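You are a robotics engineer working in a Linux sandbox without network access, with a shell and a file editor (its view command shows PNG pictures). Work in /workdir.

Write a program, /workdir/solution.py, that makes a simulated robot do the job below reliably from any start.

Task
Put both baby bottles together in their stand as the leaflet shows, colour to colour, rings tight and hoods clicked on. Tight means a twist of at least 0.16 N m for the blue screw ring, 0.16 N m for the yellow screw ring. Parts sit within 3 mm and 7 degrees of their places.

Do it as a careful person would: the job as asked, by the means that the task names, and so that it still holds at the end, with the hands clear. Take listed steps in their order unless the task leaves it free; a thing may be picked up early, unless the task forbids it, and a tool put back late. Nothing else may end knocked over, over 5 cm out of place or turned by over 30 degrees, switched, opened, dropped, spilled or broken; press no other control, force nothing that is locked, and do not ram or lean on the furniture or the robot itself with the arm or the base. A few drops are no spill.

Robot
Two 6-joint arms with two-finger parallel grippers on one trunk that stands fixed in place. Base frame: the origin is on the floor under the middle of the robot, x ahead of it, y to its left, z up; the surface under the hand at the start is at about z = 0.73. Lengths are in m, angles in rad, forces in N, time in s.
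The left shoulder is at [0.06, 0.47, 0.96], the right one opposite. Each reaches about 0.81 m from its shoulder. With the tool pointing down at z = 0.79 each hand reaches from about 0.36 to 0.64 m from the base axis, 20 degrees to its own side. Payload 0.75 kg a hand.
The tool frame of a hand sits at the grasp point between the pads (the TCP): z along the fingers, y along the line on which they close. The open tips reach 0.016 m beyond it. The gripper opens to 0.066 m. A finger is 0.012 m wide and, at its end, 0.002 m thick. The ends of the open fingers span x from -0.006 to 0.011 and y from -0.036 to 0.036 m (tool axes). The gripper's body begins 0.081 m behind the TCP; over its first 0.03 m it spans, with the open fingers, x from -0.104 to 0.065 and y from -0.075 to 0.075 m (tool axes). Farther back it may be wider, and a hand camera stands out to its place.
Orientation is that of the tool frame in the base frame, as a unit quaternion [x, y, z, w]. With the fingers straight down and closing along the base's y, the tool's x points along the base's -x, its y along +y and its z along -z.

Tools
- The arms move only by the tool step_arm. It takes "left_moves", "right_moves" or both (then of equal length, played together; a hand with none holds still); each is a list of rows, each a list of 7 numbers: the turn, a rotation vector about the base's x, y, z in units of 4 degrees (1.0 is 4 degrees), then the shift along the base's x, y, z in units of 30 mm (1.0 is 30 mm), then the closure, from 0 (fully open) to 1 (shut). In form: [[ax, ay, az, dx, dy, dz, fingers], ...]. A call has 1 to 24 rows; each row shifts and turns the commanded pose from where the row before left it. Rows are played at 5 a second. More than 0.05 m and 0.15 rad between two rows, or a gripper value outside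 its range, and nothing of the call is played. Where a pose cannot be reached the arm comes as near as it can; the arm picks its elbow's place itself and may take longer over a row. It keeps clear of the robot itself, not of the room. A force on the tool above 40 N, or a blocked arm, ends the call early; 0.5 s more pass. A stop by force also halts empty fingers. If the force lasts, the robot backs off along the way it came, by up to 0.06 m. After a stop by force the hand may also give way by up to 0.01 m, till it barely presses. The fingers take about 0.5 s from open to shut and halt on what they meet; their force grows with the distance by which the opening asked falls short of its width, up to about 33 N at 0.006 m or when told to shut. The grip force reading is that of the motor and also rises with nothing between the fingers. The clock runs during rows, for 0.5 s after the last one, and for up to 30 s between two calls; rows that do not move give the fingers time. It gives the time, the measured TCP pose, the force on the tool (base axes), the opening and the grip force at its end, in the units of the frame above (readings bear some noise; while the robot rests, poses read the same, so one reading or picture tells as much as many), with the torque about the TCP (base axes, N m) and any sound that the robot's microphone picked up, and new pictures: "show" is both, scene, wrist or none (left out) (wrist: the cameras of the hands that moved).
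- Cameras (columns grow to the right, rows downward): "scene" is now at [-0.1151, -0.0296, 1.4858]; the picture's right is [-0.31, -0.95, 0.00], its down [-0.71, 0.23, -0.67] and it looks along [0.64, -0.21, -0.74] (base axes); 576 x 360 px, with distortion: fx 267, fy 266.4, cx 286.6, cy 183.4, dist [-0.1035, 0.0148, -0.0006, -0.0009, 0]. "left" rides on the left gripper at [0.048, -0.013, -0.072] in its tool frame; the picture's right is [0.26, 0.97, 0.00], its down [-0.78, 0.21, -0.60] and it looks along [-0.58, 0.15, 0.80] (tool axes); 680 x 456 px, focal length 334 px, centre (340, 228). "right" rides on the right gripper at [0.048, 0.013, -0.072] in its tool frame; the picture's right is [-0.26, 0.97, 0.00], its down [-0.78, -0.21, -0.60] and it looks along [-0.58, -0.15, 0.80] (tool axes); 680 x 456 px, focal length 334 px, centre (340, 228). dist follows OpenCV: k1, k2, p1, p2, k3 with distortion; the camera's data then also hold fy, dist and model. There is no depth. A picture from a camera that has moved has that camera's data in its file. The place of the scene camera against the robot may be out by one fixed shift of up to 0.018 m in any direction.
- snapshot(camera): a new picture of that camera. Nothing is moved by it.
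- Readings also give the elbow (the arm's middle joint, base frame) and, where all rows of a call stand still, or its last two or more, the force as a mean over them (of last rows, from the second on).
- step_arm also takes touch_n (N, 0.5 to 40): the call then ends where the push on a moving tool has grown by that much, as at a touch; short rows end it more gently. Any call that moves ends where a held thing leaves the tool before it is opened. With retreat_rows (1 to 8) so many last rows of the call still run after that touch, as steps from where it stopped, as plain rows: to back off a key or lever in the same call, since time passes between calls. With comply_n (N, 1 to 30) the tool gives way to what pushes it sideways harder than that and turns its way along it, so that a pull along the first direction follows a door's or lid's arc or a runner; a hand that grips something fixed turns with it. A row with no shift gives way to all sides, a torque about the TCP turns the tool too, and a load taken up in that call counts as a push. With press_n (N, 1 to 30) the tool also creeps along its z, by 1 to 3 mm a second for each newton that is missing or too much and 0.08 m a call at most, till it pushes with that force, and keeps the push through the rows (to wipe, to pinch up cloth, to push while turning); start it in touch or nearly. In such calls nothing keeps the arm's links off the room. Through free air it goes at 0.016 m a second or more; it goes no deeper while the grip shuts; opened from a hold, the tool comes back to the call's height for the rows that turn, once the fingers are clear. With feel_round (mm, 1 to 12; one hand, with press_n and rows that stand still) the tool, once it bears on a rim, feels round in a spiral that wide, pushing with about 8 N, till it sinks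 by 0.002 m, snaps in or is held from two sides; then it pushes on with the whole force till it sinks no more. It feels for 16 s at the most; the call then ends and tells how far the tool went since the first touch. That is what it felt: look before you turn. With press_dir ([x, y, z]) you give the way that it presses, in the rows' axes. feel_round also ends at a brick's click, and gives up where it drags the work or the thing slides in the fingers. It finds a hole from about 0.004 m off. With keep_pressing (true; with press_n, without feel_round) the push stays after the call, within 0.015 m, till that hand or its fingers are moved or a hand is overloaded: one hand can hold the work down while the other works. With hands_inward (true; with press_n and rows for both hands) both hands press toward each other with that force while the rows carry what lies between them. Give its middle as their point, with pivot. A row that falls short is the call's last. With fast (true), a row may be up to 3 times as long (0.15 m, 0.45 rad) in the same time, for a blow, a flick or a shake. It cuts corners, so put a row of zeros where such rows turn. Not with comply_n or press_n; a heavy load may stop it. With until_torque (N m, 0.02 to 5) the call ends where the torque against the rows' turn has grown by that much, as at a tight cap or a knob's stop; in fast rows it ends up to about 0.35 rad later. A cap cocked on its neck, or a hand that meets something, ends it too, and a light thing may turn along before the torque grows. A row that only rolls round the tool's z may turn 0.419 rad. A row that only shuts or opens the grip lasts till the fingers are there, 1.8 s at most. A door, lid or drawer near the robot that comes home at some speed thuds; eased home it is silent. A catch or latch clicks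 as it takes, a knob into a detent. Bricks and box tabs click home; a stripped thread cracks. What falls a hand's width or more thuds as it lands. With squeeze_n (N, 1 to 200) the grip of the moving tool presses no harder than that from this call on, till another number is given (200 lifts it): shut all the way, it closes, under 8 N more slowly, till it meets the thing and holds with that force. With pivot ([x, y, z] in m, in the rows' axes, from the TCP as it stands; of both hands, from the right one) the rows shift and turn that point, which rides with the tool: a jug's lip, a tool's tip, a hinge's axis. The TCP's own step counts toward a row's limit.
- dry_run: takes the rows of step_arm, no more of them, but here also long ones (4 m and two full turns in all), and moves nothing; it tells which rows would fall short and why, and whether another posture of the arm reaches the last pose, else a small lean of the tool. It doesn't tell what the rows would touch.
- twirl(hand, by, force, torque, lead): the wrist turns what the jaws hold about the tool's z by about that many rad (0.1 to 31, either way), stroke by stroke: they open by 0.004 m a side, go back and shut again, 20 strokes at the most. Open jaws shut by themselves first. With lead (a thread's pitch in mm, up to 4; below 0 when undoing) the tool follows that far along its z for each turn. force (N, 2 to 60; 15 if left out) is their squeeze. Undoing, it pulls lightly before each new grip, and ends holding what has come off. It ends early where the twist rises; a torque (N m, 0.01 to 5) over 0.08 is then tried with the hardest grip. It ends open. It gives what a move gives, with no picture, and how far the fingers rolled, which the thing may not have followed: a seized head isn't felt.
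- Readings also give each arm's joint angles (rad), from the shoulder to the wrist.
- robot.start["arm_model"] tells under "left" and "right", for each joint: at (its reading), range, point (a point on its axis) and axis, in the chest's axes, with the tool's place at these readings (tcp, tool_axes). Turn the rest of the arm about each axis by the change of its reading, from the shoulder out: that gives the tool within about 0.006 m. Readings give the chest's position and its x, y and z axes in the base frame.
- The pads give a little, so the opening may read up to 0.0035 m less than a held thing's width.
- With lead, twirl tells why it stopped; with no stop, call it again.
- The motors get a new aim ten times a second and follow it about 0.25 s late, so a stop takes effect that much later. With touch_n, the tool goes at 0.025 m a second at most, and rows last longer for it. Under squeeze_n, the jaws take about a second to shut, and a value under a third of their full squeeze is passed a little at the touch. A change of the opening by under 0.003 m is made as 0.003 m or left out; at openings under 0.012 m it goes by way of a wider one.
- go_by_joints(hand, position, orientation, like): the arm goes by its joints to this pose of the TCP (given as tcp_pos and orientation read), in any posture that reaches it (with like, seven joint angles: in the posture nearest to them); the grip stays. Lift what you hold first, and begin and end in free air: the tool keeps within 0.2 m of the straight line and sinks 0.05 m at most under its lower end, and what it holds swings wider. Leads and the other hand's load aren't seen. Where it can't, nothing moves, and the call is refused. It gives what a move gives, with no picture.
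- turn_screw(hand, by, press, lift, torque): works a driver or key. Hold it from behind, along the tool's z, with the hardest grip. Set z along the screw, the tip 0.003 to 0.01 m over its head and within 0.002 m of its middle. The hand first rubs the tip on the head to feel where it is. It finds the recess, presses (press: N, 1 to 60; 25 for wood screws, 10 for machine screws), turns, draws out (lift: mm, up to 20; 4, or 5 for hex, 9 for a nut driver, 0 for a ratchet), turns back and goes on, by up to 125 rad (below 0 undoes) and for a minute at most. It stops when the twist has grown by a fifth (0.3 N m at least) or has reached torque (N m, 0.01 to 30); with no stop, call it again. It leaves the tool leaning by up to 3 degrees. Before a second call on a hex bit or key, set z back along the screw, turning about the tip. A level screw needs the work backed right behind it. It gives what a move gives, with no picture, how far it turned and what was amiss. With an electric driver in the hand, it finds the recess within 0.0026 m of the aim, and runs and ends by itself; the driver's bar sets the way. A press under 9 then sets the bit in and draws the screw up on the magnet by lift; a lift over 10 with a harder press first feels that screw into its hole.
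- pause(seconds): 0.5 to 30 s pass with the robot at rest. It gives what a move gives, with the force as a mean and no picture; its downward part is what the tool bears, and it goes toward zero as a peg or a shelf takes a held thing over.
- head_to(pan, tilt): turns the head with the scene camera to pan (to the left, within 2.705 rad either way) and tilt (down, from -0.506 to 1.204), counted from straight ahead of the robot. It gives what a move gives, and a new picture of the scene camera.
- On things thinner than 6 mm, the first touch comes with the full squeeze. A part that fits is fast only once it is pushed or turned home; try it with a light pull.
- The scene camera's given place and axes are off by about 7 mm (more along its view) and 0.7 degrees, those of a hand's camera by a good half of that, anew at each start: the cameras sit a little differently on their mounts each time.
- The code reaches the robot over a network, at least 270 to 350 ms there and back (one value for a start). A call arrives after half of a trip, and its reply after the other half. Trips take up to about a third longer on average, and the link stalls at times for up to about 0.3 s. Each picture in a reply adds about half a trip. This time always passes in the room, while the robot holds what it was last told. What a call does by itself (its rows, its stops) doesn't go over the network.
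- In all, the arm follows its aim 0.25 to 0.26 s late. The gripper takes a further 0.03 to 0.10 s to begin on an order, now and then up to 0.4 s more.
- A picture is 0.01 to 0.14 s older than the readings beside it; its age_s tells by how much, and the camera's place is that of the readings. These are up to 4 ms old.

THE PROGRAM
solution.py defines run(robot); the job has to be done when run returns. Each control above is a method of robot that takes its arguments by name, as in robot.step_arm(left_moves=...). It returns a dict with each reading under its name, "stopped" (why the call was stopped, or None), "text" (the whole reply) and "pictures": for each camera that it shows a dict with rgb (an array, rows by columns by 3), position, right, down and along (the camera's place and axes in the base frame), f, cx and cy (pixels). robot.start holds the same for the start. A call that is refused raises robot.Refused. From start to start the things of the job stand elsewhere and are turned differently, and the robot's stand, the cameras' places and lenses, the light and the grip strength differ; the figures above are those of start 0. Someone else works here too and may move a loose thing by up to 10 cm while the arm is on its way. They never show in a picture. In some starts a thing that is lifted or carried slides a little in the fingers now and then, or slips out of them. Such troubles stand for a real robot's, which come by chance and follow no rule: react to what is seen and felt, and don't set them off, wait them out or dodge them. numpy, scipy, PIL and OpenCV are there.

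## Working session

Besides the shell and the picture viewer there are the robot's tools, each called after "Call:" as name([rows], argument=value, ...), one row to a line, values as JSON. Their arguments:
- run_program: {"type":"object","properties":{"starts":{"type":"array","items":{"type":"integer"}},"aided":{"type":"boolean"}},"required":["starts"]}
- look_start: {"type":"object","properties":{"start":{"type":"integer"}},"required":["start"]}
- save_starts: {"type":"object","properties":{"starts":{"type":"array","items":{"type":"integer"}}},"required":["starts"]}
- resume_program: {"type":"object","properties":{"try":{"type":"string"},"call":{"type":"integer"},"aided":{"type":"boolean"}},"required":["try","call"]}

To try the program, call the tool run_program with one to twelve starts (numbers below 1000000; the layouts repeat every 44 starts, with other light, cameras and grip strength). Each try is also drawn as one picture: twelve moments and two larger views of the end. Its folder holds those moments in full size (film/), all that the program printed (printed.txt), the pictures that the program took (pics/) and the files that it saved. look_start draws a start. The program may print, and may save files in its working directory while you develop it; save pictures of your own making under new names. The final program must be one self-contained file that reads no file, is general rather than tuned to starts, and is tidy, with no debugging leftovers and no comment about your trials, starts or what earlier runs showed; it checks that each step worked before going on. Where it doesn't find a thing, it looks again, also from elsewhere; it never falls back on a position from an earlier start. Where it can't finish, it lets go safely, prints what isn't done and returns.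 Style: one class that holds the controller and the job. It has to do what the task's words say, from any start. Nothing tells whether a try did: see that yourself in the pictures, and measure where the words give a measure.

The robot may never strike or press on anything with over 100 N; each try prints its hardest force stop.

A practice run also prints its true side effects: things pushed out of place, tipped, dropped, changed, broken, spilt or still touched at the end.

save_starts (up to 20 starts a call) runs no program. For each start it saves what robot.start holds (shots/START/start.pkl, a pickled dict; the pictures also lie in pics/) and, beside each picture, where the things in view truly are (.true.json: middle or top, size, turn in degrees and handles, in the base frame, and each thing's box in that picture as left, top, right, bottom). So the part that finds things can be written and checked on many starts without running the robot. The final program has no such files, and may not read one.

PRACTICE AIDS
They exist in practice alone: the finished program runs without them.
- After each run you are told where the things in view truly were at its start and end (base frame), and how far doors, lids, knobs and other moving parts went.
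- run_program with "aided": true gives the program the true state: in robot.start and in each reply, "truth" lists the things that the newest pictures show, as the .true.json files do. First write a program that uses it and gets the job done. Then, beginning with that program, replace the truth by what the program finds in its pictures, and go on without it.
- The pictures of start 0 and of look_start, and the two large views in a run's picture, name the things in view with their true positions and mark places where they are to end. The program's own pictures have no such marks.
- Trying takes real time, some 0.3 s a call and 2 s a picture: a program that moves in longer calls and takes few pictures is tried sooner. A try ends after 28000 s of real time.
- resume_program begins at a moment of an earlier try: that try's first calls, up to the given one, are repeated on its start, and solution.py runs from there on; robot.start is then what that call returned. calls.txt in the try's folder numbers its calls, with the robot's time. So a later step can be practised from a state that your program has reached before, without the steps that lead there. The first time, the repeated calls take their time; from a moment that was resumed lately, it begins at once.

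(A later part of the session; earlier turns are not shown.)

```bash
cd /workdir; ls; ls dev tmp | head -100; cat dev/core.py
```

```text
dev
pics
runs
shots
solution.py
start0
tmp
dev:
__pycache__
ba.py
base.py
core.py
dbg.py
kin.py
mont.py
refit.py
vis.py

tmp:
a.png
an.py
b.png
cal.pkl
cal_010_start1.pkl
cal_012_start13.pkl
lay.py
m.png
par.json
t1.py
t2.py
t3.py
t4.py
t5.py
from types import SimpleNamespace

import cv2
import numpy as np
from scipy.spatial.transform import Rotation

UP = np.array([0.0, 0.0, 1.0])
TABLE_Z, BOARD_Z = 0.73, 0.74
SHOULDER = {"left": np.array([0.06, 0.47, 0.96]), "right": np.array([0.06, -0.47, 0.96])}
UPPER_ARM, FOREARM, HAND, UPPER_ARM_BEND = 0.30594, 0.30, 0.1997, 0.1974
FRICTION_BAND = np.array([5.5, 12.0, 7.5, 2.0, 2.5, 4.0]) / 1000
CALIBRATION_SPREAD = np.array([.012, .008, .008, .04, .04, .05] + [.004] * 3 + [.007] * 3 + [.007, .004, .002])
COLOURS = ("blue", "yellow", "tan", "green", "white", "dark")
SOCKET_AT = {"blue": np.array([0, 0.055, 0.008]), "yellow": np.array([0, -0.055, 0.008])}


def unit(v):
    return v / np.maximum(np.linalg.norm(v, axis=-1, keepdims=True), 1e-12)


def sigmoid(x):
    return 1 / (1 + np.exp(-np.clip(x, -30, 30)))


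def turn(vector):
    return cv2.Rodrigues(np.asarray(vector, float))[0]


def turn_of(matrix):
    return Rotation.from_matrix(matrix).as_rotvec()


def about_y(a):
    c, s = np.cos(a), np.sin(a)
    return np.array([[c, 0, s], [0, 1, 0], [-s, 0, c]])


def about_z(a):
    c, s = np.cos(a), np.sin(a)
    return np.array([[c, -s, 0], [s, c, 0], [0, 0, 1]])


def turn_between(a, b):
    axis = np.cross(a, b)
    if np.linalg.norm(axis) < 1e-9:
        return np.eye(3) if a @ b > 0 else about_y(np.pi)
    return turn(unit(axis) * np.arctan2(np.linalg.norm(axis), a @ b))


def tool_axes(heading, lean):
    """Fingers down, closing across the heading, their tips leaning along it."""
    return about_z(heading) @ about_y(np.pi - lean)


def forward(hand, q):
    waist = about_z(q[0])
    forearm = waist @ about_y(q[1] + q[2])
    axes = forearm @ about_z(q[3]) @ about_y(q[4]) @ about_z(q[5])
    elbow = SHOULDER[hand] + UPPER_ARM * waist @ about_y(q[1] + UPPER_ARM_BEND)[:, 2]
    return elbow + FOREARM * forearm[:, 2] + HAND * axes[:, 2], axes


def inverse(hand, p, axes):
    wrist = p - HAND * axes[:, 2] - SHOULDER[hand]
    d = np.clip(np.linalg.norm(wrist), 0.05, UPPER_ARM + FOREARM - 1e-6)
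    waist = np.arctan2(wrist[1], wrist[0])
    slope = np.arctan2(np.hypot(wrist[0], wrist[1]), wrist[2])
    upper = slope - np.arccos((UPPER_ARM ** 2 + d * d - FOREARM ** 2) / (2 * UPPER_ARM * d))
    fore = slope + np.arccos((FOREARM ** 2 + d * d - UPPER_ARM ** 2) / (2 * FOREARM * d))
    rest = (about_z(waist) @ about_y(fore)).T @ axes
    side = 1 if rest[0, 2] >= 0 else -1
    roll = np.arctan2(side * rest[1, 2], side * rest[0, 2])
    pitch = side * np.arccos(np.clip(rest[2, 2], -1, 1))
    rest = (about_z(roll) @ about_y(pitch)).T @ rest
    shoulder = upper - UPPER_ARM_BEND
    return np.array([waist, shoulder, fore - shoulder, roll, pitch, np.arctan2(rest[1, 0], rest[0, 0])])


def camera_mount(hand):
    side = 1 if hand == "right" else -1
    right, along = unit(np.array([-0.256 * side, 0.9666, 0])), unit(np.array([-0.5767, -0.153 * side, 0.8027]))
    down = unit(np.cross(along, right))
    return np.array([0.0485, 0.013 * side, -0.0724]), np.column_stack([np.cross(down, along), down, along])


def lathe(points, creases=()):
    """A solid of revolution from its section in mm, listed outward along the foot and then upward."""
    rz = np.array(points, float) / 1000
    sides = np.diff(rz, axis=0)
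    normal = np.unwrap(np.arctan2(-sides[:, 0], sides[:, 1]))
    samples = [[*(rz[i] + t * side), normal[i]] for i, side in enumerate(sides)
               for t in np.linspace(0, 1, int(np.ceil(np.linalg.norm(side) / 0.003)) + 1)]
    radius, height = rz.max(0)
    section = np.zeros((int(height * 4000) + 4, int(radius * 4000) + 4), np.uint8)
    cv2.fillPoly(section, [np.round(rz * 64000).astype(np.int32)], 1, shift=4)
    section = cv2.erode(section, np.ones((3, 3), np.uint8), borderType=cv2.BORDER_REPLICATE) > 0
    return SimpleNamespace(round=True, radius=radius, height=height, rz=rz, samples=np.array(samples), section=section,
                           creases=[(*rz[i], normal[i - 1], normal[i]) for i in creases])


def slab(length, width, height):
    return SimpleNamespace(round=False, half=np.array([length, width]) / 2000, height=height / 1000)


def dome(radius, base, top, until=90, power=1.0, count=7):
    angles = np.radians(np.linspace(0, until, count))
    return list(zip(radius * np.cos(angles) ** power, base + (top - base) * np.sin(angles) ** power))


SHAPES = {
    "bottle": lathe([(0, 0), (24, 0), (27, 3), (27, 89.5), (21.2, 101), (21.2, 112), (18.8, 112), (18.8, 4), (0, 4)], (5, 6)),
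    "teat": lathe([(0, 0), (17, 0), (17, 6.5), (21.5, 6.5), (21.5, 9.5), (16, 9.5)] + dome(16, 18, 34.3, 69) + dome(6.2, 43.5, 49.3), (4,)),
    "ring": lathe([(22, 18), (22, 0), (27, 0), (27, 13.8), (23.8, 13.8), (23.8, 21), (16.7, 21), (16.7, 18), (22, 18)], (3, 5, 6)),
    "hood": lathe([(0, 0), (26.5, 0)] + dome(26.5, 16.5, 48.7, power=0.73, count=10)),
    "socket": lathe([(28, 0), (31.5, 0), (31.5, 30), (28, 30), (28, 0)], (2, 3)),
    "plate": slab(90, 200, 8),
    "board": slab(300, 560, 10),
}


def hidden_by(shape, points, eye):
    """Which points the solid hides from the eye, both in the solid's frame."""
    hidden = np.zeros(len(points), bool)
    if not shape.round:
        return hidden
    length = np.linalg.norm(eye - points, axis=1)
    d = (eye - points) / length[:, None]
    a = (d[:, :2] ** 2).sum(1) + 1e-12
    b = (points[:, :2] * d[:, :2]).sum(1)
    root = b * b - a * ((points[:, :2] ** 2).sum(1) - shape.radius ** 2)
    half = np.sqrt(np.maximum(root, 0))
    rise = np.where(abs(d[:, 2]) < 1e-9, 1e-9, d[:, 2])
    low, high = np.sort([-points[:, 2] / rise, (shape.height - points[:, 2]) / rise], axis=0)
    enter = np.maximum(np.maximum((-b - half) / a, low), 0.0008)
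    leave = np.minimum(np.minimum((half - b) / a, high), length)
    k = np.flatnonzero((root > 0) & (leave > enter))
    if len(k):
        steps = enter[k, None] + (leave - enter)[k, None] * np.linspace(0, 1, 40)
        at = points[k, None] + steps[..., None] * d[k, None]
        r = np.minimum((np.hypot(at[..., 0], at[..., 1]) * 4000 + 0.5).astype(int), shape.section.shape[1] - 1)
        z = (at[..., 2] * 4000 + 0.5).astype(int)
        hidden[k] = (shape.section[np.clip(z, 0, shape.section.shape[0] - 1), r] & (z > 0)).any(1)
    return hidden


def slab_contour(shape, eye):
    points, normals = [], []
    for axis in (0, 1):
        for side in (-1, 1):
            if side * eye[axis] < shape.half[axis]:
                along = np.arange(0.008 - shape.half[1 - axis], shape.half[1 - axis] - 0.007, 0.006)
                edge = np.full((len(along), 3), shape.height)
                edge[:, axis], edge[:, 1 - axis] = side * shape.half[axis], along
                normal = unit(np.cross(np.eye(3)[1 - axis], edge - eye))
                points.append(edge)
                normals.append(normal * np.sign(normal[:, axis] * side)[:, None])
    points = np.vstack(points)
    return points, np.vstack(normals), np.ones(len(points), bool)


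def contour(shape, eye, count=60):
    """Edge points as the eye sees them, the normals of their planes of sight, and which are silhouette."""
    if not shape.round:
        return slab_contour(shape, eye)
    distance, bearing = max(np.hypot(eye[0], eye[1]), 1e-6), np.arctan2(eye[1], eye[0])
    r, z, angle = shape.samples.T
    nr, nz = np.cos(angle), np.sin(angle)
    phi = (np.arange(count) + 0.5) * 2 * np.pi / count - np.pi
    facing = nr[:, None] * (distance * np.cos(phi) - r[:, None]) + (nz * (eye[2] - z))[:, None]
    step = np.hypot(np.diff(r), np.diff(z))
    i, j = np.nonzero((facing[:-1] * facing[1:] < 0) & ((step < 1e-9) & (np.diff(angle) > 0))[:, None])
    t = facing[i, j] / (facing[i, j] - facing[i + 1, j])
    cosine = (nr * r - nz * (eye[2] - z)) / np.maximum(nr * distance, 1e-9)
    k = np.flatnonzero((abs(cosine) < 1) & (np.r_[0, step] > 1e-9))
    at = np.r_[i, k, k]
    around = np.r_[phi[j], np.arccos(cosine[k]), -np.arccos(cosine[k])] + bearing
    outward = np.r_[nr[i] * (1 - t) + nr[i + 1] * t, nr[k], nr[k]]
    upward = np.r_[nz[i] * (1 - t) + nz[i + 1] * t, nz[k], nz[k]]
    points = [np.c_[r[at] * np.cos(around), r[at] * np.sin(around), z[at]]]
    normals = [unit(np.c_[outward * np.cos(around), outward * np.sin(around), upward])]
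    for radius, height, *faces in shape.creases:
        seen = [np.cos(a) * (distance * np.cos(phi) - radius) + np.sin(a) * (eye[2] - height) > 0 for a in faces]
        around = phi[seen[0] & seen[1]] + bearing
        circle = np.c_[radius * np.cos(around), radius * np.sin(around), np.full(len(around), height)]
        points.append(circle)
        normals.append(unit(np.cross(np.cross(UP, circle), circle - eye)))
    silhouette = np.arange(sum(map(len, points))) < len(at)
    points, normals = np.vstack(points), np.vstack(normals)
    k = ~hidden_by(shape, points + normals * silhouette[:, None] * 0.0002, eye)
    return points[k], normals[k], silhouette[k]


def make_thing(kind, colour, p, axes=np.eye(3)):
    if kind == "stand":
        pieces = [(SHAPES["plate"], "white", np.zeros(3))] + [(SHAPES["socket"], c, at) for c, at in SOCKET_AT.items()]
    else:
        pieces = [(SHAPES[kind], colour, np.zeros(3))]
    return SimpleNamespace(kind=kind, colour=colour, p=np.array(p, float), R=np.array(axes), pieces=pieces,
                           shape=pieces[0][0], name=f"{colour} {kind}", prior=None)


def set_prior(thing, shift, tilt, p=None, axes=None):
    """What is expected of a thing's pose before a picture is looked at: spreads in m and rad."""
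    spread = np.r_[np.broadcast_to(shift, 3), tilt, tilt, 1e-3 if thing.shape.round else 0.05]
    thing.prior = ((thing.p if p is None else p).copy(), (thing.R if axes is None else axes).copy(), spread)


def colour_maps(rgb):
    """How much each pixel looks like each of COLOURS, once the light's cast is taken out."""
    smooth = cv2.GaussianBlur(rgb.astype(np.float32), (0, 0), 1.0)
    logs, light = np.log(smooth + 5), smooth.mean(2)
    red, blue = logs[..., 0] - logs[..., 1], logs[..., 2] - logs[..., 1]
    grey = (abs(red - 0.03) < 0.13) & (abs(blue + 0.1) < 0.14)
    grey &= light > 0.6 * np.percentile(light, 97)
    cast = (np.median(red[grey]), np.median(blue[grey])) if grey.sum() > 2000 else (0.03, -0.1)
    red, blue = red - np.float32(cast[0]), blue - np.float32(cast[1])
    light = light / np.float32(np.percentile(light[grey], 70) if grey.sum() > 2000 else 125)
    vivid = sigmoid((np.hypot(red, blue) - 0.2) / 0.03) * sigmoid((light - 0.13) / 0.015)
    maps = [sigmoid((blue - red - 0.3) / 0.04) * sigmoid((blue - 0.04) / 0.03),
            sigmoid((-blue - 0.44) / 0.04) * sigmoid((red + 0.06) / 0.03),
            sigmoid((red - 0.11) / 0.015) * sigmoid((blue + 0.48) / 0.03) * sigmoid((-blue - 0.17) / 0.03),
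            sigmoid((-red - 0.17) / 0.03) * sigmoid((-0.03 - blue) / 0.03),
            sigmoid((light - 0.5) / 0.05) * (1 - vivid),
            sigmoid((0.32 - light) / 0.025) * (1 - vivid)]
    return np.array(maps, np.float32), np.dstack([red, blue, light])


def project(view, points):
    local = (points - view.p) @ view.R
    return local[..., :2] / np.maximum(local[..., 2:], 1e-3) * view.f + view.centre


def likeness(view, colour, pixels):
    """The colour map(s) at these pixels; outside the picture all counts as hidden."""
    x, y = np.rint(pixels[..., 0]).astype(int), np.rint(pixels[..., 1]).astype(int)
    height, width = view.maps.shape[1:]
    inside = (x >= 0) & (y >= 0) & (x < width) & (y < height)
    value = view.maps[colour, np.clip(y, 0, height - 1), np.clip(x, 0, width - 1)]
    return np.where(inside, value, np.equal(colour, DARK))


DARK = COLOURS.index("dark")


def outline(view, thing, others=(), count=60):
    """The edges of a thing that the view should show, less what the others hide."""
    eye = (view.p - thing.p) @ thing.R
    parts = []
    for shape, colour, offset in thing.pieces:
        points, normals, silhouette = contour(shape, eye - offset, count)
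        parts.append((points + offset, normals, silhouette, np.full(len(points), COLOURS.index(colour))))
    points, normals, silhouette, colour = (np.concatenate(x) for x in zip(*parts))
    world = points @ thing.R.T + thing.p
    pixels = project(view, world)
    size = np.array(view.maps.shape[:0:-1])
    k = (pixels > 3).all(1) & (pixels < size - 4).all(1) & ((world - view.p) @ view.R[:, 2] > 0.02)
    for other in others:
        for shape, shade, offset in other.pieces:
            free = k & (colour != COLOURS.index(shade)) if other is thing else k
            if shape.round and free.any():
                k[free] = ~hidden_by(shape, (world[free] - other.p) @ other.R - offset, (view.p - other.p) @ other.R - offset)
    return SimpleNamespace(points=points[k], pixels=pixels[k], silhouette=silhouette[k], colour=colour[k],
                           normals=unit((normals[k] @ thing.R.T @ view.R)[:, :2]))


def match_edges(view, thing, others, span):
    """Looks across each expected edge, span pixels either way, for the edge in the picture."""
    line = outline(view, thing, others)
    if not len(line.points):
        return None
    step = 0.5 if span <= 4 else 1.0
    offsets = np.arange(-span - step, span + step + 0.01, step)
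    across, along = line.normals[:, None], line.normals[:, None, ::-1] * [-1, 1]
    at = line.pixels[:, None] + offsets[:, None] * across
    inner, outer = (sum(cv2.remap(view.image, (at + d * across + k * along).astype(np.float32), None, cv2.INTER_LINEAR,
                                  borderMode=cv2.BORDER_REPLICATE) for k in (-1.5, 0, 1.5)) / 3 for d in (-0.8, 0.8))
    slope = np.linalg.norm(inner - outer, axis=2)
    contrast = slope / (np.linalg.norm(inner + outer, axis=2) / 2 + 30)
    own_inside, own_outside = (likeness(view, line.colour[:, None], at + d * across) for d in (-2.5, 2.5))
    clear = 1 - likeness(view, DARK, at + 3 * across)
    plausible = own_inside * np.where(line.silhouette[:, None], (1 - 0.6 * own_outside) * clear, own_outside)
    peak = np.zeros(slope.shape, bool)
    peak[:, 1:-1] = (slope[:, 1:-1] >= slope[:, :-2]) & (slope[:, 1:-1] > slope[:, 2:])
    score = peak * plausible * np.minimum(contrast / 0.12, 1 + contrast) * np.exp(-0.5 * (offsets / span) ** 2)
    i, j = np.arange(len(at)), np.clip(score.argmax(1), 1, len(offsets) - 2)
    before, top, after = slope[i, j - 1], slope[i, j], slope[i, j + 1]
    shift = offsets[j] + step * np.clip(0.5 * (before - after) / np.minimum(before - 2 * top + after, -1e-6), -0.5, 0.5)
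    k = score[i, j] > 0.12
    visible = line.silhouette & (likeness(view, DARK, line.pixels + 3 * line.normals) < 0.5)
    weights = np.minimum(score[i, j], 1)[k]
    return SimpleNamespace(view=view, thing=thing, points=line.points[k], normals=line.normals[k], scale=span / 4,
                           pixels=(line.pixels + shift[:, None] * line.normals)[k], silhouette=line.silhouette[k],
                           weights=weights * 4 / max(1, np.sqrt(weights.sum() / 12)) / max(1, span / 2) ** 2,
                           expected=visible.sum(), confirmed=(visible & k & (abs(shift) < 1.5)).sum())


def match_blob(view, thing, others, span):
    """The shift in the picture at which the thing's silhouette best encloses its colour."""
    line = outline(view, thing, others, 32)
    k = line.silhouette & (line.colour < 3)
    if k.sum() < 12:
        return None
    steps = np.arange(-span, span + 1, 2 if span < 45 else 3)
    shifts = np.stack(np.meshgrid(steps, steps), -1).reshape(-1, 1, 2)
    inner, outer = (line.pixels[k] + d * line.normals[k] + shifts for d in (-3, 3))
    score = ((likeness(view, line.colour[k], inner) - likeness(view, line.colour[k], outer))
             * (1 - likeness(view, DARK, outer))).mean(1)
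    best = np.argmax(score - 0.05 * (shifts[:, 0] ** 2).sum(1) / span ** 2)
    if score[best] < 0.25:
        return None
    middle = line.points[k].mean(0)
    pixel = project(view, middle @ thing.R.T + thing.p) + shifts[best, 0]
    return SimpleNamespace(view=view, thing=thing, points=np.array([middle] * 2), normals=np.eye(2), scale=4.0,
                           pixels=np.array([pixel] * 2), weights=np.full(2, score[best] / 4), score=score[best])


def twist_equations(match):
    """Normal equations of a match for a shift and a turn of its thing about the base's origin."""
    view, thing = match.view, match.thing
    world = match.points @ thing.R.T + thing.p
    local = (world - view.p) @ view.R
    miss = ((project(view, world) - match.pixels) * match.normals).sum(1)
    depth = np.maximum(local[:, 2:], 0.01)
    gradient = np.c_[match.normals, -(match.normals * local[:, :2] / depth).sum(1)] * view.f / depth @ view.R.T
    rows = np.c_[gradient, np.cross(world, gradient)]
    weights = match.weights / (1 + (miss / match.scale) ** 2)
    return (rows.T * weights) @ rows, rows.T @ (weights * miss)


def twist_about(p, axes):
    """Maps a shift of p and a turn about the given axes there to a twist about the origin."""
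    return np.block([[np.eye(3), np.cross(p, axes.T).T], [np.zeros((3, 3)), axes]])


class BottleJob:
    def __init__(self, robot):
        self.robot = robot
        self.reading = robot.start
        self.arms = {hand: SimpleNamespace(calibration=np.zeros(15), slack=np.zeros(6), closure=0.0, load=None)
                     for hand in SHOULDER}
        self.things = []

    # Kinematics

    def joints(self, hand):
        axes = Rotation.from_quat(self.reading[hand + "_orientation"]).as_matrix()
        return inverse(hand, np.array(self.reading[hand + "_tcp_pos"]), axes)

    def tool(self, hand, q=None, calibration=None):
        """The true pose of the tool at these joint readings."""
        c = self.arms[hand].calibration if calibration is None else calibration
        p, axes = forward(hand, (self.joints(hand) if q is None else q) + c[:6])
        return p + c[12:], axes

    def camera(self, hand, q, calibration=None):
        c = self.arms[hand].calibration if calibration is None else calibration
        p, axes = self.tool(hand, q, c)
        offset, mount = camera_mount(hand)
        return p + axes @ (offset + c[6:9]), axes @ turn(c[9:12]) @ mount

    def joints_for(self, hand, p, axes):
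        c = self.arms[hand].calibration
        return inverse(hand, p - c[12:], axes) - c[:6]

    # Motion

    def play(self, hand, rows, **options):
        before = self.joints(hand)
        for first in range(0, len(rows), 24):
            last = first + 24 >= len(rows)
            settings = {k: v for k, v in options.items() if last or k != "show"}
            self.reading = self.robot.step_arm(**{hand + "_moves": rows[first:first + 24]}, **settings)
            if self.reading["stopped"] or "out of reach" in self.reading["text"]:
                self.arms[hand].slack = np.zeros(6)
                return False
        return True

    def follow(self, hand, path, rest=0, **options):
        """Plays joint waypoints, leading each joint by its band of friction."""
        arm = self.arms[hand]
        start = q = self.joints(hand)
        slack = arm.slack
        aim = forward(hand, q + FRICTION_BAND * slack)
        rows = []
        for waypoint in path:
            slack = np.where(abs(waypoint - q) > 2e-4, np.sign(waypoint - q), slack)
            q, last = waypoint, aim
            aim = forward(hand, q + FRICTION_BAND * slack)
            rows.append([*np.degrees(turn_of(aim[1] @ last[1].T)) / 4, *(aim[0] - last[0]) / 0.03, arm.closure])
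        arm.slack = slack
        rows += [[0.0] * 6 + [arm.closure]] * rest
        return self.play(hand, [[float(x) for x in row] for row in rows], **options)

    def line(self, hand, p, axes, step=0.03, start=None):
        """Joint waypoints along a straight line of the tool."""
        p0, axes0 = start or self.tool(hand)
        rotation = turn_of(axes @ axes0.T)
        count = int(max(1, np.ceil(np.linalg.norm(p - p0) / step), np.ceil(np.linalg.norm(rotation) / 0.1)))
        return [self.joints_for(hand, p0 + (p - p0) * t, turn(rotation * t) @ axes0)
                for t in np.arange(1, count + 1) / count]

    def sweep(self, hand, q, start=None):
        """Joint waypoints along a straight line of the joints."""
        start = self.joints(hand) if start is None else start
        poses = [forward(hand, start + (q - start) * t) for t in np.linspace(0, 1, 9)]
        need = max(max(np.linalg.norm(b[0] - a[0]) / 0.03, np.linalg.norm(turn_of(b[1] @ a[1].T)) / 0.11)
                   for a, b in zip(poses, poses[1:]))
        count = int(np.ceil(8 * need)) or 1
        return [start + (q - start) * (i + 1) / count for i in range(count)]

    def settle(self, hand, p, axes, point=np.zeros(3), within=0.0007, tries=6):
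        """Corrects the joints until a point that rides with the tool is where that pose puts it."""
        goal = self.joints_for(hand, p, axes)
        for attempt in range(tries + 1):
            now, now_axes = self.tool(hand)
            miss = (p + axes @ point - now - now_axes @ point) * [1, 1, 0.6]
            if attempt == tries or (np.linalg.norm(miss) < within and np.linalg.norm(turn_of(axes @ now_axes.T)) < 0.015):
                break
            q = self.joints(hand)
            error = goal - q
            error[3:] *= abs(error[3:]) > 0.005
            rows = np.column_stack([(np.subtract(*[a + b @ point for a, b in (self.tool(hand, q + d), (now, now_axes))])) / 1e-4
                                    for d in np.eye(6) * 1e-4])
            error[:3] = np.linalg.solve(rows[:, :3].T @ rows[:, :3] + 1e-4 * np.eye(3),
                                        rows[:, :3].T @ (p + axes @ point - now - now_axes @ point - rows[:, 3:] @ error[3:]))
            error[:3] *= abs(error[:3]) * np.linalg.norm(rows[:, :3], axis=0) > within * 0.45
            self.follow(hand, [q + error])
        self.note(f"   settle {attempt} miss {np.round(miss * 1000, 1)}")
        return np.linalg.norm(miss)

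    def grip(self, hand, closure, **options):
        self.arms[hand].closure = closure
        self.play(hand, [[0.0] * 6 + [closure]], **options)
        return self.reading[hand + "_gripper_width"]

    # Seeing

    def view(self, hand, picture=None):
        picture = picture or self.robot.snapshot(camera=hand)["pictures"][hand]
        rgb = np.asarray(picture["rgb"])
        view = SimpleNamespace(hand=hand, f=picture["f"], centre=np.array([picture["cx"], picture["cy"]]) - 0.5, error=np.zeros(6))
        given = np.array(picture["position"]), Rotation.from_matrix(
            np.column_stack([picture["right"], picture["down"], picture["along"]])).as_matrix()
        if hand == "scene":
            lens = np.array([[view.f, 0, view.centre[0]], [0, picture.get("fy", view.f), view.centre[1]], [0, 0, 1]])
            view.f, view.centre = view.f * 2, np.array(rgb.shape[1::-1]) - 0.5
            straight = np.array([[view.f, 0, view.centre[0]], [0, view.f, view.centre[1]], [0, 0, 1]])
            lookup = cv2.initUndistortRectifyMap(lens, np.array(picture.get("dist", np.zeros(5)), float), None, straight,
                                                 (2 * rgb.shape[1], 2 * rgb.shape[0]), cv2.CV_32FC1)
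            rgb = cv2.remap(rgb, *lookup, cv2.INTER_CUBIC)
            view.given = given
        else:
            view.q = inverse(hand, np.array(self.reading[hand + "_tcp_pos"]), given[1] @ camera_mount(hand)[1].T)
        view.rgb = rgb
        view.image = cv2.GaussianBlur(rgb.astype(np.float32), (0, 0), 0.7)
        view.maps, view.tone = colour_maps(rgb)
        self.aim_view(view)
        return view

    def aim_view(self, view):
        p, axes = view.given if view.hand == "scene" else self.camera(view.hand, view.q)
        view.p, view.R = p + view.error[:3], turn(view.error[3:]) @ axes

    def adjust(self, matches, things, calibrate=(), slack=(0.0003, 0.001)):
        """One Gauss-Newton step on the things' poses, the views' own errors and the named arms' calibration."""
        matches = [m for m in matches if m is not None and len(m.points)]
        views = list({id(m.view): m.view for m in matches}.values())
        column, spreads, misses = {}, [], []

        def add(key, spread, miss):
            column[key] = slice(len(spreads), len(spreads) + len(spread))
            spreads.extend(spread)
            misses.extend(miss)

        for hand in calibrate:
            add(hand, CALIBRATION_SPREAD, self.arms[hand].calibration)
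        for thing in things:
            p, axes, spread = thing.prior
            rotation = turn_of(turn_between(axes[:, 2], thing.R[:, 2]) if thing.shape.round else thing.R @ axes.T)
            add(id(thing), spread, np.r_[thing.p - p, rotation @ thing.R])
        for view in views:
            add(id(view), np.repeat((0.015, 0.015) if view.hand == "scene" else slack, 3), view.error)
        normal = np.diag(np.array(spreads) ** -2.0)
        gradient = normal @ misses
        motions = {}
        for view in views:
            motion = np.zeros((6, len(spreads)))
            motion[:, column[id(view)]] = np.eye(6)
            if view.hand in calibrate:
                p, axes = self.camera(view.hand, view.q)
                for i, d in enumerate(np.eye(15) * 1e-5):
                    moved, turned = self.camera(view.hand, view.q, self.arms[view.hand].calibration + d)
                    motion[:, column[view.hand].start + i] = np.r_[moved - p, turn_of(turned @ axes.T)] / 1e-5
            motions[id(view)] = twist_about(view.p, np.eye(3)) @ motion
        for match in matches:
            motion = -motions[id(match.view)]
            if id(match.thing) in column:
                motion[:, column[id(match.thing)]] = twist_about(match.thing.p, match.thing.R)
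            square, slope = twist_equations(match)
            normal += motion.T @ square @ motion
            gradient += motion.T @ slope
        covariance = np.linalg.inv(normal)
        step = -covariance @ gradient
        for hand in calibrate:
            self.arms[hand].calibration = self.arms[hand].calibration + step[column[hand]]
            self.arms[hand].doubt = np.sqrt(np.diag(covariance))[column[hand]]
        for thing in things:
            change = step[column[id(thing)]]
            thing.p, thing.R = thing.p + change[:3], thing.R @ turn(change[3:])
            thing.doubt = np.sqrt(np.diag(covariance))[column[id(thing)]]
        for view in views:
            view.error = view.error + step[column[id(view)]]
            self.aim_view(view)

    def fit(self, views, things, spans=(10, 7, 4, 3, 2, 2), fixed=(), calibrate=()):
        """Fits the things to the pictures' edges; gives each one's confirmed share of outline."""
        for span in spans:
            matches = [match_edges(view, thing, self.things, span) for view in views for thing in [*things, *fixed]]
            for _ in range(3):
                self.adjust(matches, things, calibrate)
            for view in views:
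                self.aim_view(view)
        own = [[m for m in matches if m is not None and m.thing is thing] for thing in things]
        return [sum(m.confirmed for m in ms) / max(30, sum(m.expected for m in ms)) for ms in own]

    def note(self, text):
        with open("notes.txt", "a") as f:
            print(text, file=f)
```

View /workdir/start0/pics/000_scene.png

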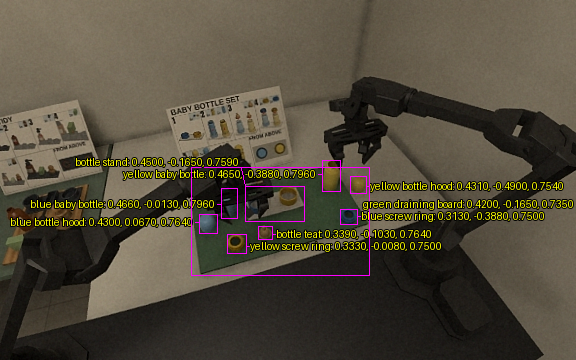

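```bash
cd /workdir; cat dev/dbg.py; cat dev/mont.py; cat tmp/t5.py; cat tmp/lay.py; python3 -c "
import pickle,numpy as np,sys
sys.path.insert(0,'dev')
import core
d=pickle.load(open('tmp/cal_012_start13.pkl','rb'))
np.set_printoptions(precision=4,suppress=True)
print(d['left'],d['right'])
for t in d['things']: print(t if not hasattr(t,'name') else (t.name,t.p,t.R[:,2]))
"; cat shots/13/pics/*scene*.true.json | head -80
```

```text
from core import *
import pickle
np.set_printoptions(linewidth=200,suppress=True)
def draw(v,things,s=1,gain=1.4):
    im=np.clip(cv2.resize(v.rgb[...,::-1],None,fx=s,fy=s,interpolation=cv2.INTER_CUBIC)*gain,0,255).astype(np.uint8)
    for t in things:
        l=outline(v,t,things)
        for p,k in zip((l.pixels+.5)*s-.5,l.silhouette): cv2.circle(im,tuple(np.round(p*8).astype(int)),6,(0,0,255) if k else (255,0,255),-1,shift=3)
    return im
def from_truth(truth):
    out=[]
    for t in truth:
        n=t['name'].split(); c=t['centre']
        if n[-1]=='leaflet': continue
        out.append(make_thing(n[-1],{'teat':'tan','stand':'white'}.get(n[-1],n[0]),[c[0],c[1],t['foot_top_z'][0]]))
    return out
import sys, cv2, numpy as np
def mont(files,out='/workdir/tmp/m.png',cols=3,scale=1.0,flip=True,gain=1.4,labels=None):
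    ims=[]
    for i,f in enumerate(files):
        im=cv2.imread(f) if isinstance(f,str) else f
        if flip and im.shape[1]==680: im=im[::-1,::-1]
        im=cv2.resize(im,(int(680*scale),int(456*scale)),interpolation=cv2.INTER_AREA if scale<1 else cv2.INTER_CUBIC)
        im=np.clip(im*gain,0,255).astype(np.uint8)
        lab=labels[i] if labels else (f.split('/')[-1] if isinstance(f,str) else '')
        cv2.putText(im,lab,(5,15),0,0.5,(0,255,255),1)
        ims.append(im)
    while len(ims)%cols: ims.append(np.zeros_like(ims[0]))
    cv2.imwrite(out,np.vstack([np.hstack(ims[i:i+cols]) for i in range(0,len(ims),cols)]))
if __name__=='__main__':
    mont(sys.argv[3:],cols=int(sys.argv[1]),scale=float(sys.argv[2]))
import sys; sys.path.insert(0,'dev')
from dbg import *; import time
from mont import mont
for run in sys.argv[1:]:
  L=pickle.load(open(f'runs/{run}/log.pkl','rb'))
  J=BottleJob(SimpleNamespace(start=L[0]))
  T={}
  for d in L:
    for t in d.get('truth',[]): T.setdefault((t['name'],round(t['centre'][0]*20),round(t['centre'][1]*20)),t)
  J.things=from_truth(T.values()); true=[t.p.copy() for t in J.things]
  V=[]
  for d in L[1:]:
    for h,p in d['pictures'].items():
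        if h!='scene' and h+'_tcp_pos' in d and sum(v.hand==h for v in V)<10: J.reading=d; V.append(J.view(h,p))
  for t in J.things: set_prior(t,[.02,.02,.0005],.003)
  t0=time.time()
  for span in (50,16):
    M=[match_blob(v,t,J.things,span) for v in V for t in J.things]
    for i in range(8): J.adjust(M,J.things,SHOULDER)
    for v in V: J.aim_view(v)
  q=J.fit(V,J.things,calibrate=SHOULDER)
  print(run,time.time()-t0,np.round(q,2))
  for h,a in J.arms.items():
    k=np.array([57.3]*6+[1000]*3+[57.3]*3+[1000]*3); print(h,np.round(a.calibration*k,1)); print('  +-',np.round(a.doubt*k,2))
  print(np.round([(t.p-p)*1000 for t,p in zip(J.things,true)],1).T); print('view err',np.round(np.std([v.error for v in V],0)*1000,2))
  pickle.dump({h:a.calibration for h,a in J.arms.items()}|{'things':J.things},open(f'tmp/cal_{run}.pkl','wb'))
import json, glob, pickle, numpy as np
def truth(i):
    out={}
    for c in ['scene','left','right']:
        for t in json.load(open(f'shots/{i}/pics/000_{c}.true.json'))['things']:
            key=(t['name'],tuple(t['centre']))
            out[key]=t
    return list(out.values())
if __name__=='__main__':
  for i in range(48):
    ts=truth(i)
    d=pickle.load(open(f'shots/{i}/start.pkl','rb'))
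    s=''
    for t in sorted(ts,key=lambda t:t['name']):
        n=''.join(w[0] for w in t['name'].split())
        s+=f"{n}({t['centre'][0]:.2f},{t['centre'][1]:.2f}"+(f",z{t['foot_top_z'][0]}" if n in('gdb',) else '')+(f",{t['yaw']:.0f}" if n in ('bs','bl') else '')+(' T%d'%t['tilt'] if t['tilt'] and n!='bl' else '')+") "
    print(i,s)
[ 0.0065 -0.0068  0.0015 -0.0097  0.0405  0.0319  0.0049  0.0025 -0.0008
 -0.0037  0.0057  0.0001  0.0008  0.0009 -0.0014] [-0.0127 -0.0063  0.0052  0.0509  0.0357  0.0056  0.0039  0.0018 -0.0015
 -0.0047 -0.0001 -0.      0.0044 -0.0016 -0.001 ]
('blue bottle', array([0.4948, 0.1003, 0.7402]), array([0.   , 0.001, 1.   ]))
('tan teat', array([ 0.2997, -0.0735,  0.7408]), array([-0.004 ,  0.0044,  1.    ]))
('yellow bottle', array([ 0.4512, -0.2538,  0.7407]), array([-0.0029, -0.0021,  1.    ]))
('tan teat', array([ 0.4908, -0.0867,  0.7409]), array([-0.0009, -0.0006,  1.    ]))
('blue ring', array([ 0.3043, -0.2633,  0.7396]), array([-0.002 ,  0.0039,  1.    ]))
('blue hood', array([0.3751, 0.1687, 0.74  ]), array([-0.0014,  0.0011,  1.    ]))
('yellow ring', array([ 0.2699, -0.1665,  0.7396]), array([0.0019, 0.0007, 1.    ]))
('yellow hood', array([ 0.3826, -0.3417,  0.7403]), array([-0.0017, -0.001 ,  1.    ]))
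('white stand', array([ 0.3956, -0.063 ,  0.7392]), array([-0.0027, -0.0003,  1.    ]))
('green board', array([ 0.3658, -0.0632,  0.7287]), array([-0.0038,  0.0007,  1.    ]))
{"time_s": 0.0, "things": [{"name": "blue baby bottle", "centre": [0.5, 0.098, 0.796], "size": [0.054, 0.054, 0.112], "yaw": 70.0, "tilt": 0, "foot_top_z": [0.74, 0.852], "box": [246, 98, 267, 138]}, {"name": "bottle teat", "centre": [0.304, -0.075, 0.764], "size": [0.043, 0.043, 0.049], "yaw": 80.0, "tilt": 0, "foot_top_z": [0.74, 0.789], "box": [312, 178, 328, 195]}, {"name": "yellow baby bottle", "centre": [0.455, -0.256, 0.796], "size": [0.054, 0.054, 0.112], "yaw": -105.0, "tilt": 0, "foot_top_z": [0.74, 0.852], "box": [371, 111, 399, 151]}, {"name": "bottle teat", "centre": [0.495, -0.089, 0.764], "size": [0.043, 0.043, 0.049], "yaw": -43.0, "tilt": 0, "foot_top_z": [0.74, 0.789], "box": [314, 121, 330, 137]}, {"name": "blue screw ring", "centre": [0.308, -0.265, 0.75], "size": [0.054, 0.054, 0.021], "yaw": 42.0, "tilt": 0, "foot_top_z": [0.74, 0.761], "box": [381, 177, 404, 197]}, {"name": "blue bottle hood", "centre": [0.38, 0.167, 0.764], "size": [0.053, 0.053, 0.048], "yaw": 90.0, "tilt": 0, "foot_top_z": [0.74, 0.787], "box": [219, 149, 240, 172]}, {"name": "yellow screw ring", "centre": [0.274, -0.168, 0.75], "size": [0.054, 0.054, 0.021], "yaw": 61.0, "tilt": 0, "foot_top_z": [0.74, 0.761], "box": [346, 187, 369, 209]}, {"name": "yellow bottle hood", "centre": [0.386, -0.344, 0.764], "size": [0.053, 0.053, 0.048], "yaw": -92.0, "tilt": 0, "foot_top_z": [0.74, 0.788], "box": [406, 149, 429, 172]}, {"name": "bottle stand", "centre": [0.4, -0.065, 0.759], "size": [0.2, 0.09, 0.038], "yaw": -90.0, "tilt": 0, "foot_top_z": [0.74, 0.778], "box": [278, 142, 352, 172]}, {"name": "green draining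 board", "centre": [0.37, -0.065, 0.735], "size": [0.56, 0.3, 0.01], "yaw": -90.0, "tilt": 0, "foot_top_z": [0.73, 0.74], "box": [205, 126, 428, 218]}]}
```

Call:
look_start(start=13)

```text
t: 0.0
left_tcp_pos: [0.2888, 0.0088, 1.0558]
left_orientation: [0.003, 1.0, 0.01, -0.005]
left_ft_force: [0.8, -2.1, 1.0]
left_ft_torque: [0.03, 0.05, -0.02]
left_gripper_width: 0.0659
left_finger_force: 0.0
left_joint angles: [1.11, 0.698, 0.0, 0.517, 0.0, 1.95, 1.105]
left_elbow: [0.1661, 0.256, 1.151]
right_tcp_pos: [0.309, -0.3307, 1.0641]
right_orientation: [-0.002, 1.0, -0.004, -0.007]
right_ft_force: [-0.5, -0.1, -0.9]
right_ft_torque: [-0.01, 0.03, -0.02]
right_gripper_width: 0.0659
right_finger_force: 0.0
right_joint angles: [0.511, -0.232, 0.0, 1.81, 0.0, 1.581, 0.506]
right_elbow: [0.0499, -0.4749, 1.2659]
chest position: [0.0001, -0.0001, 0.9602]
chest axes: [[1.0, 0.0, 0.0], [0.0, 1.0, 0.0], [0.0, 0.0, 1.0]]
head pan, tilt: [0.009, 1.019]
pictures: runs/014_start13/pics/000_scene.png, runs/014_start13/pics/000_right.png, runs/014_start13/pics/000_left.png
```

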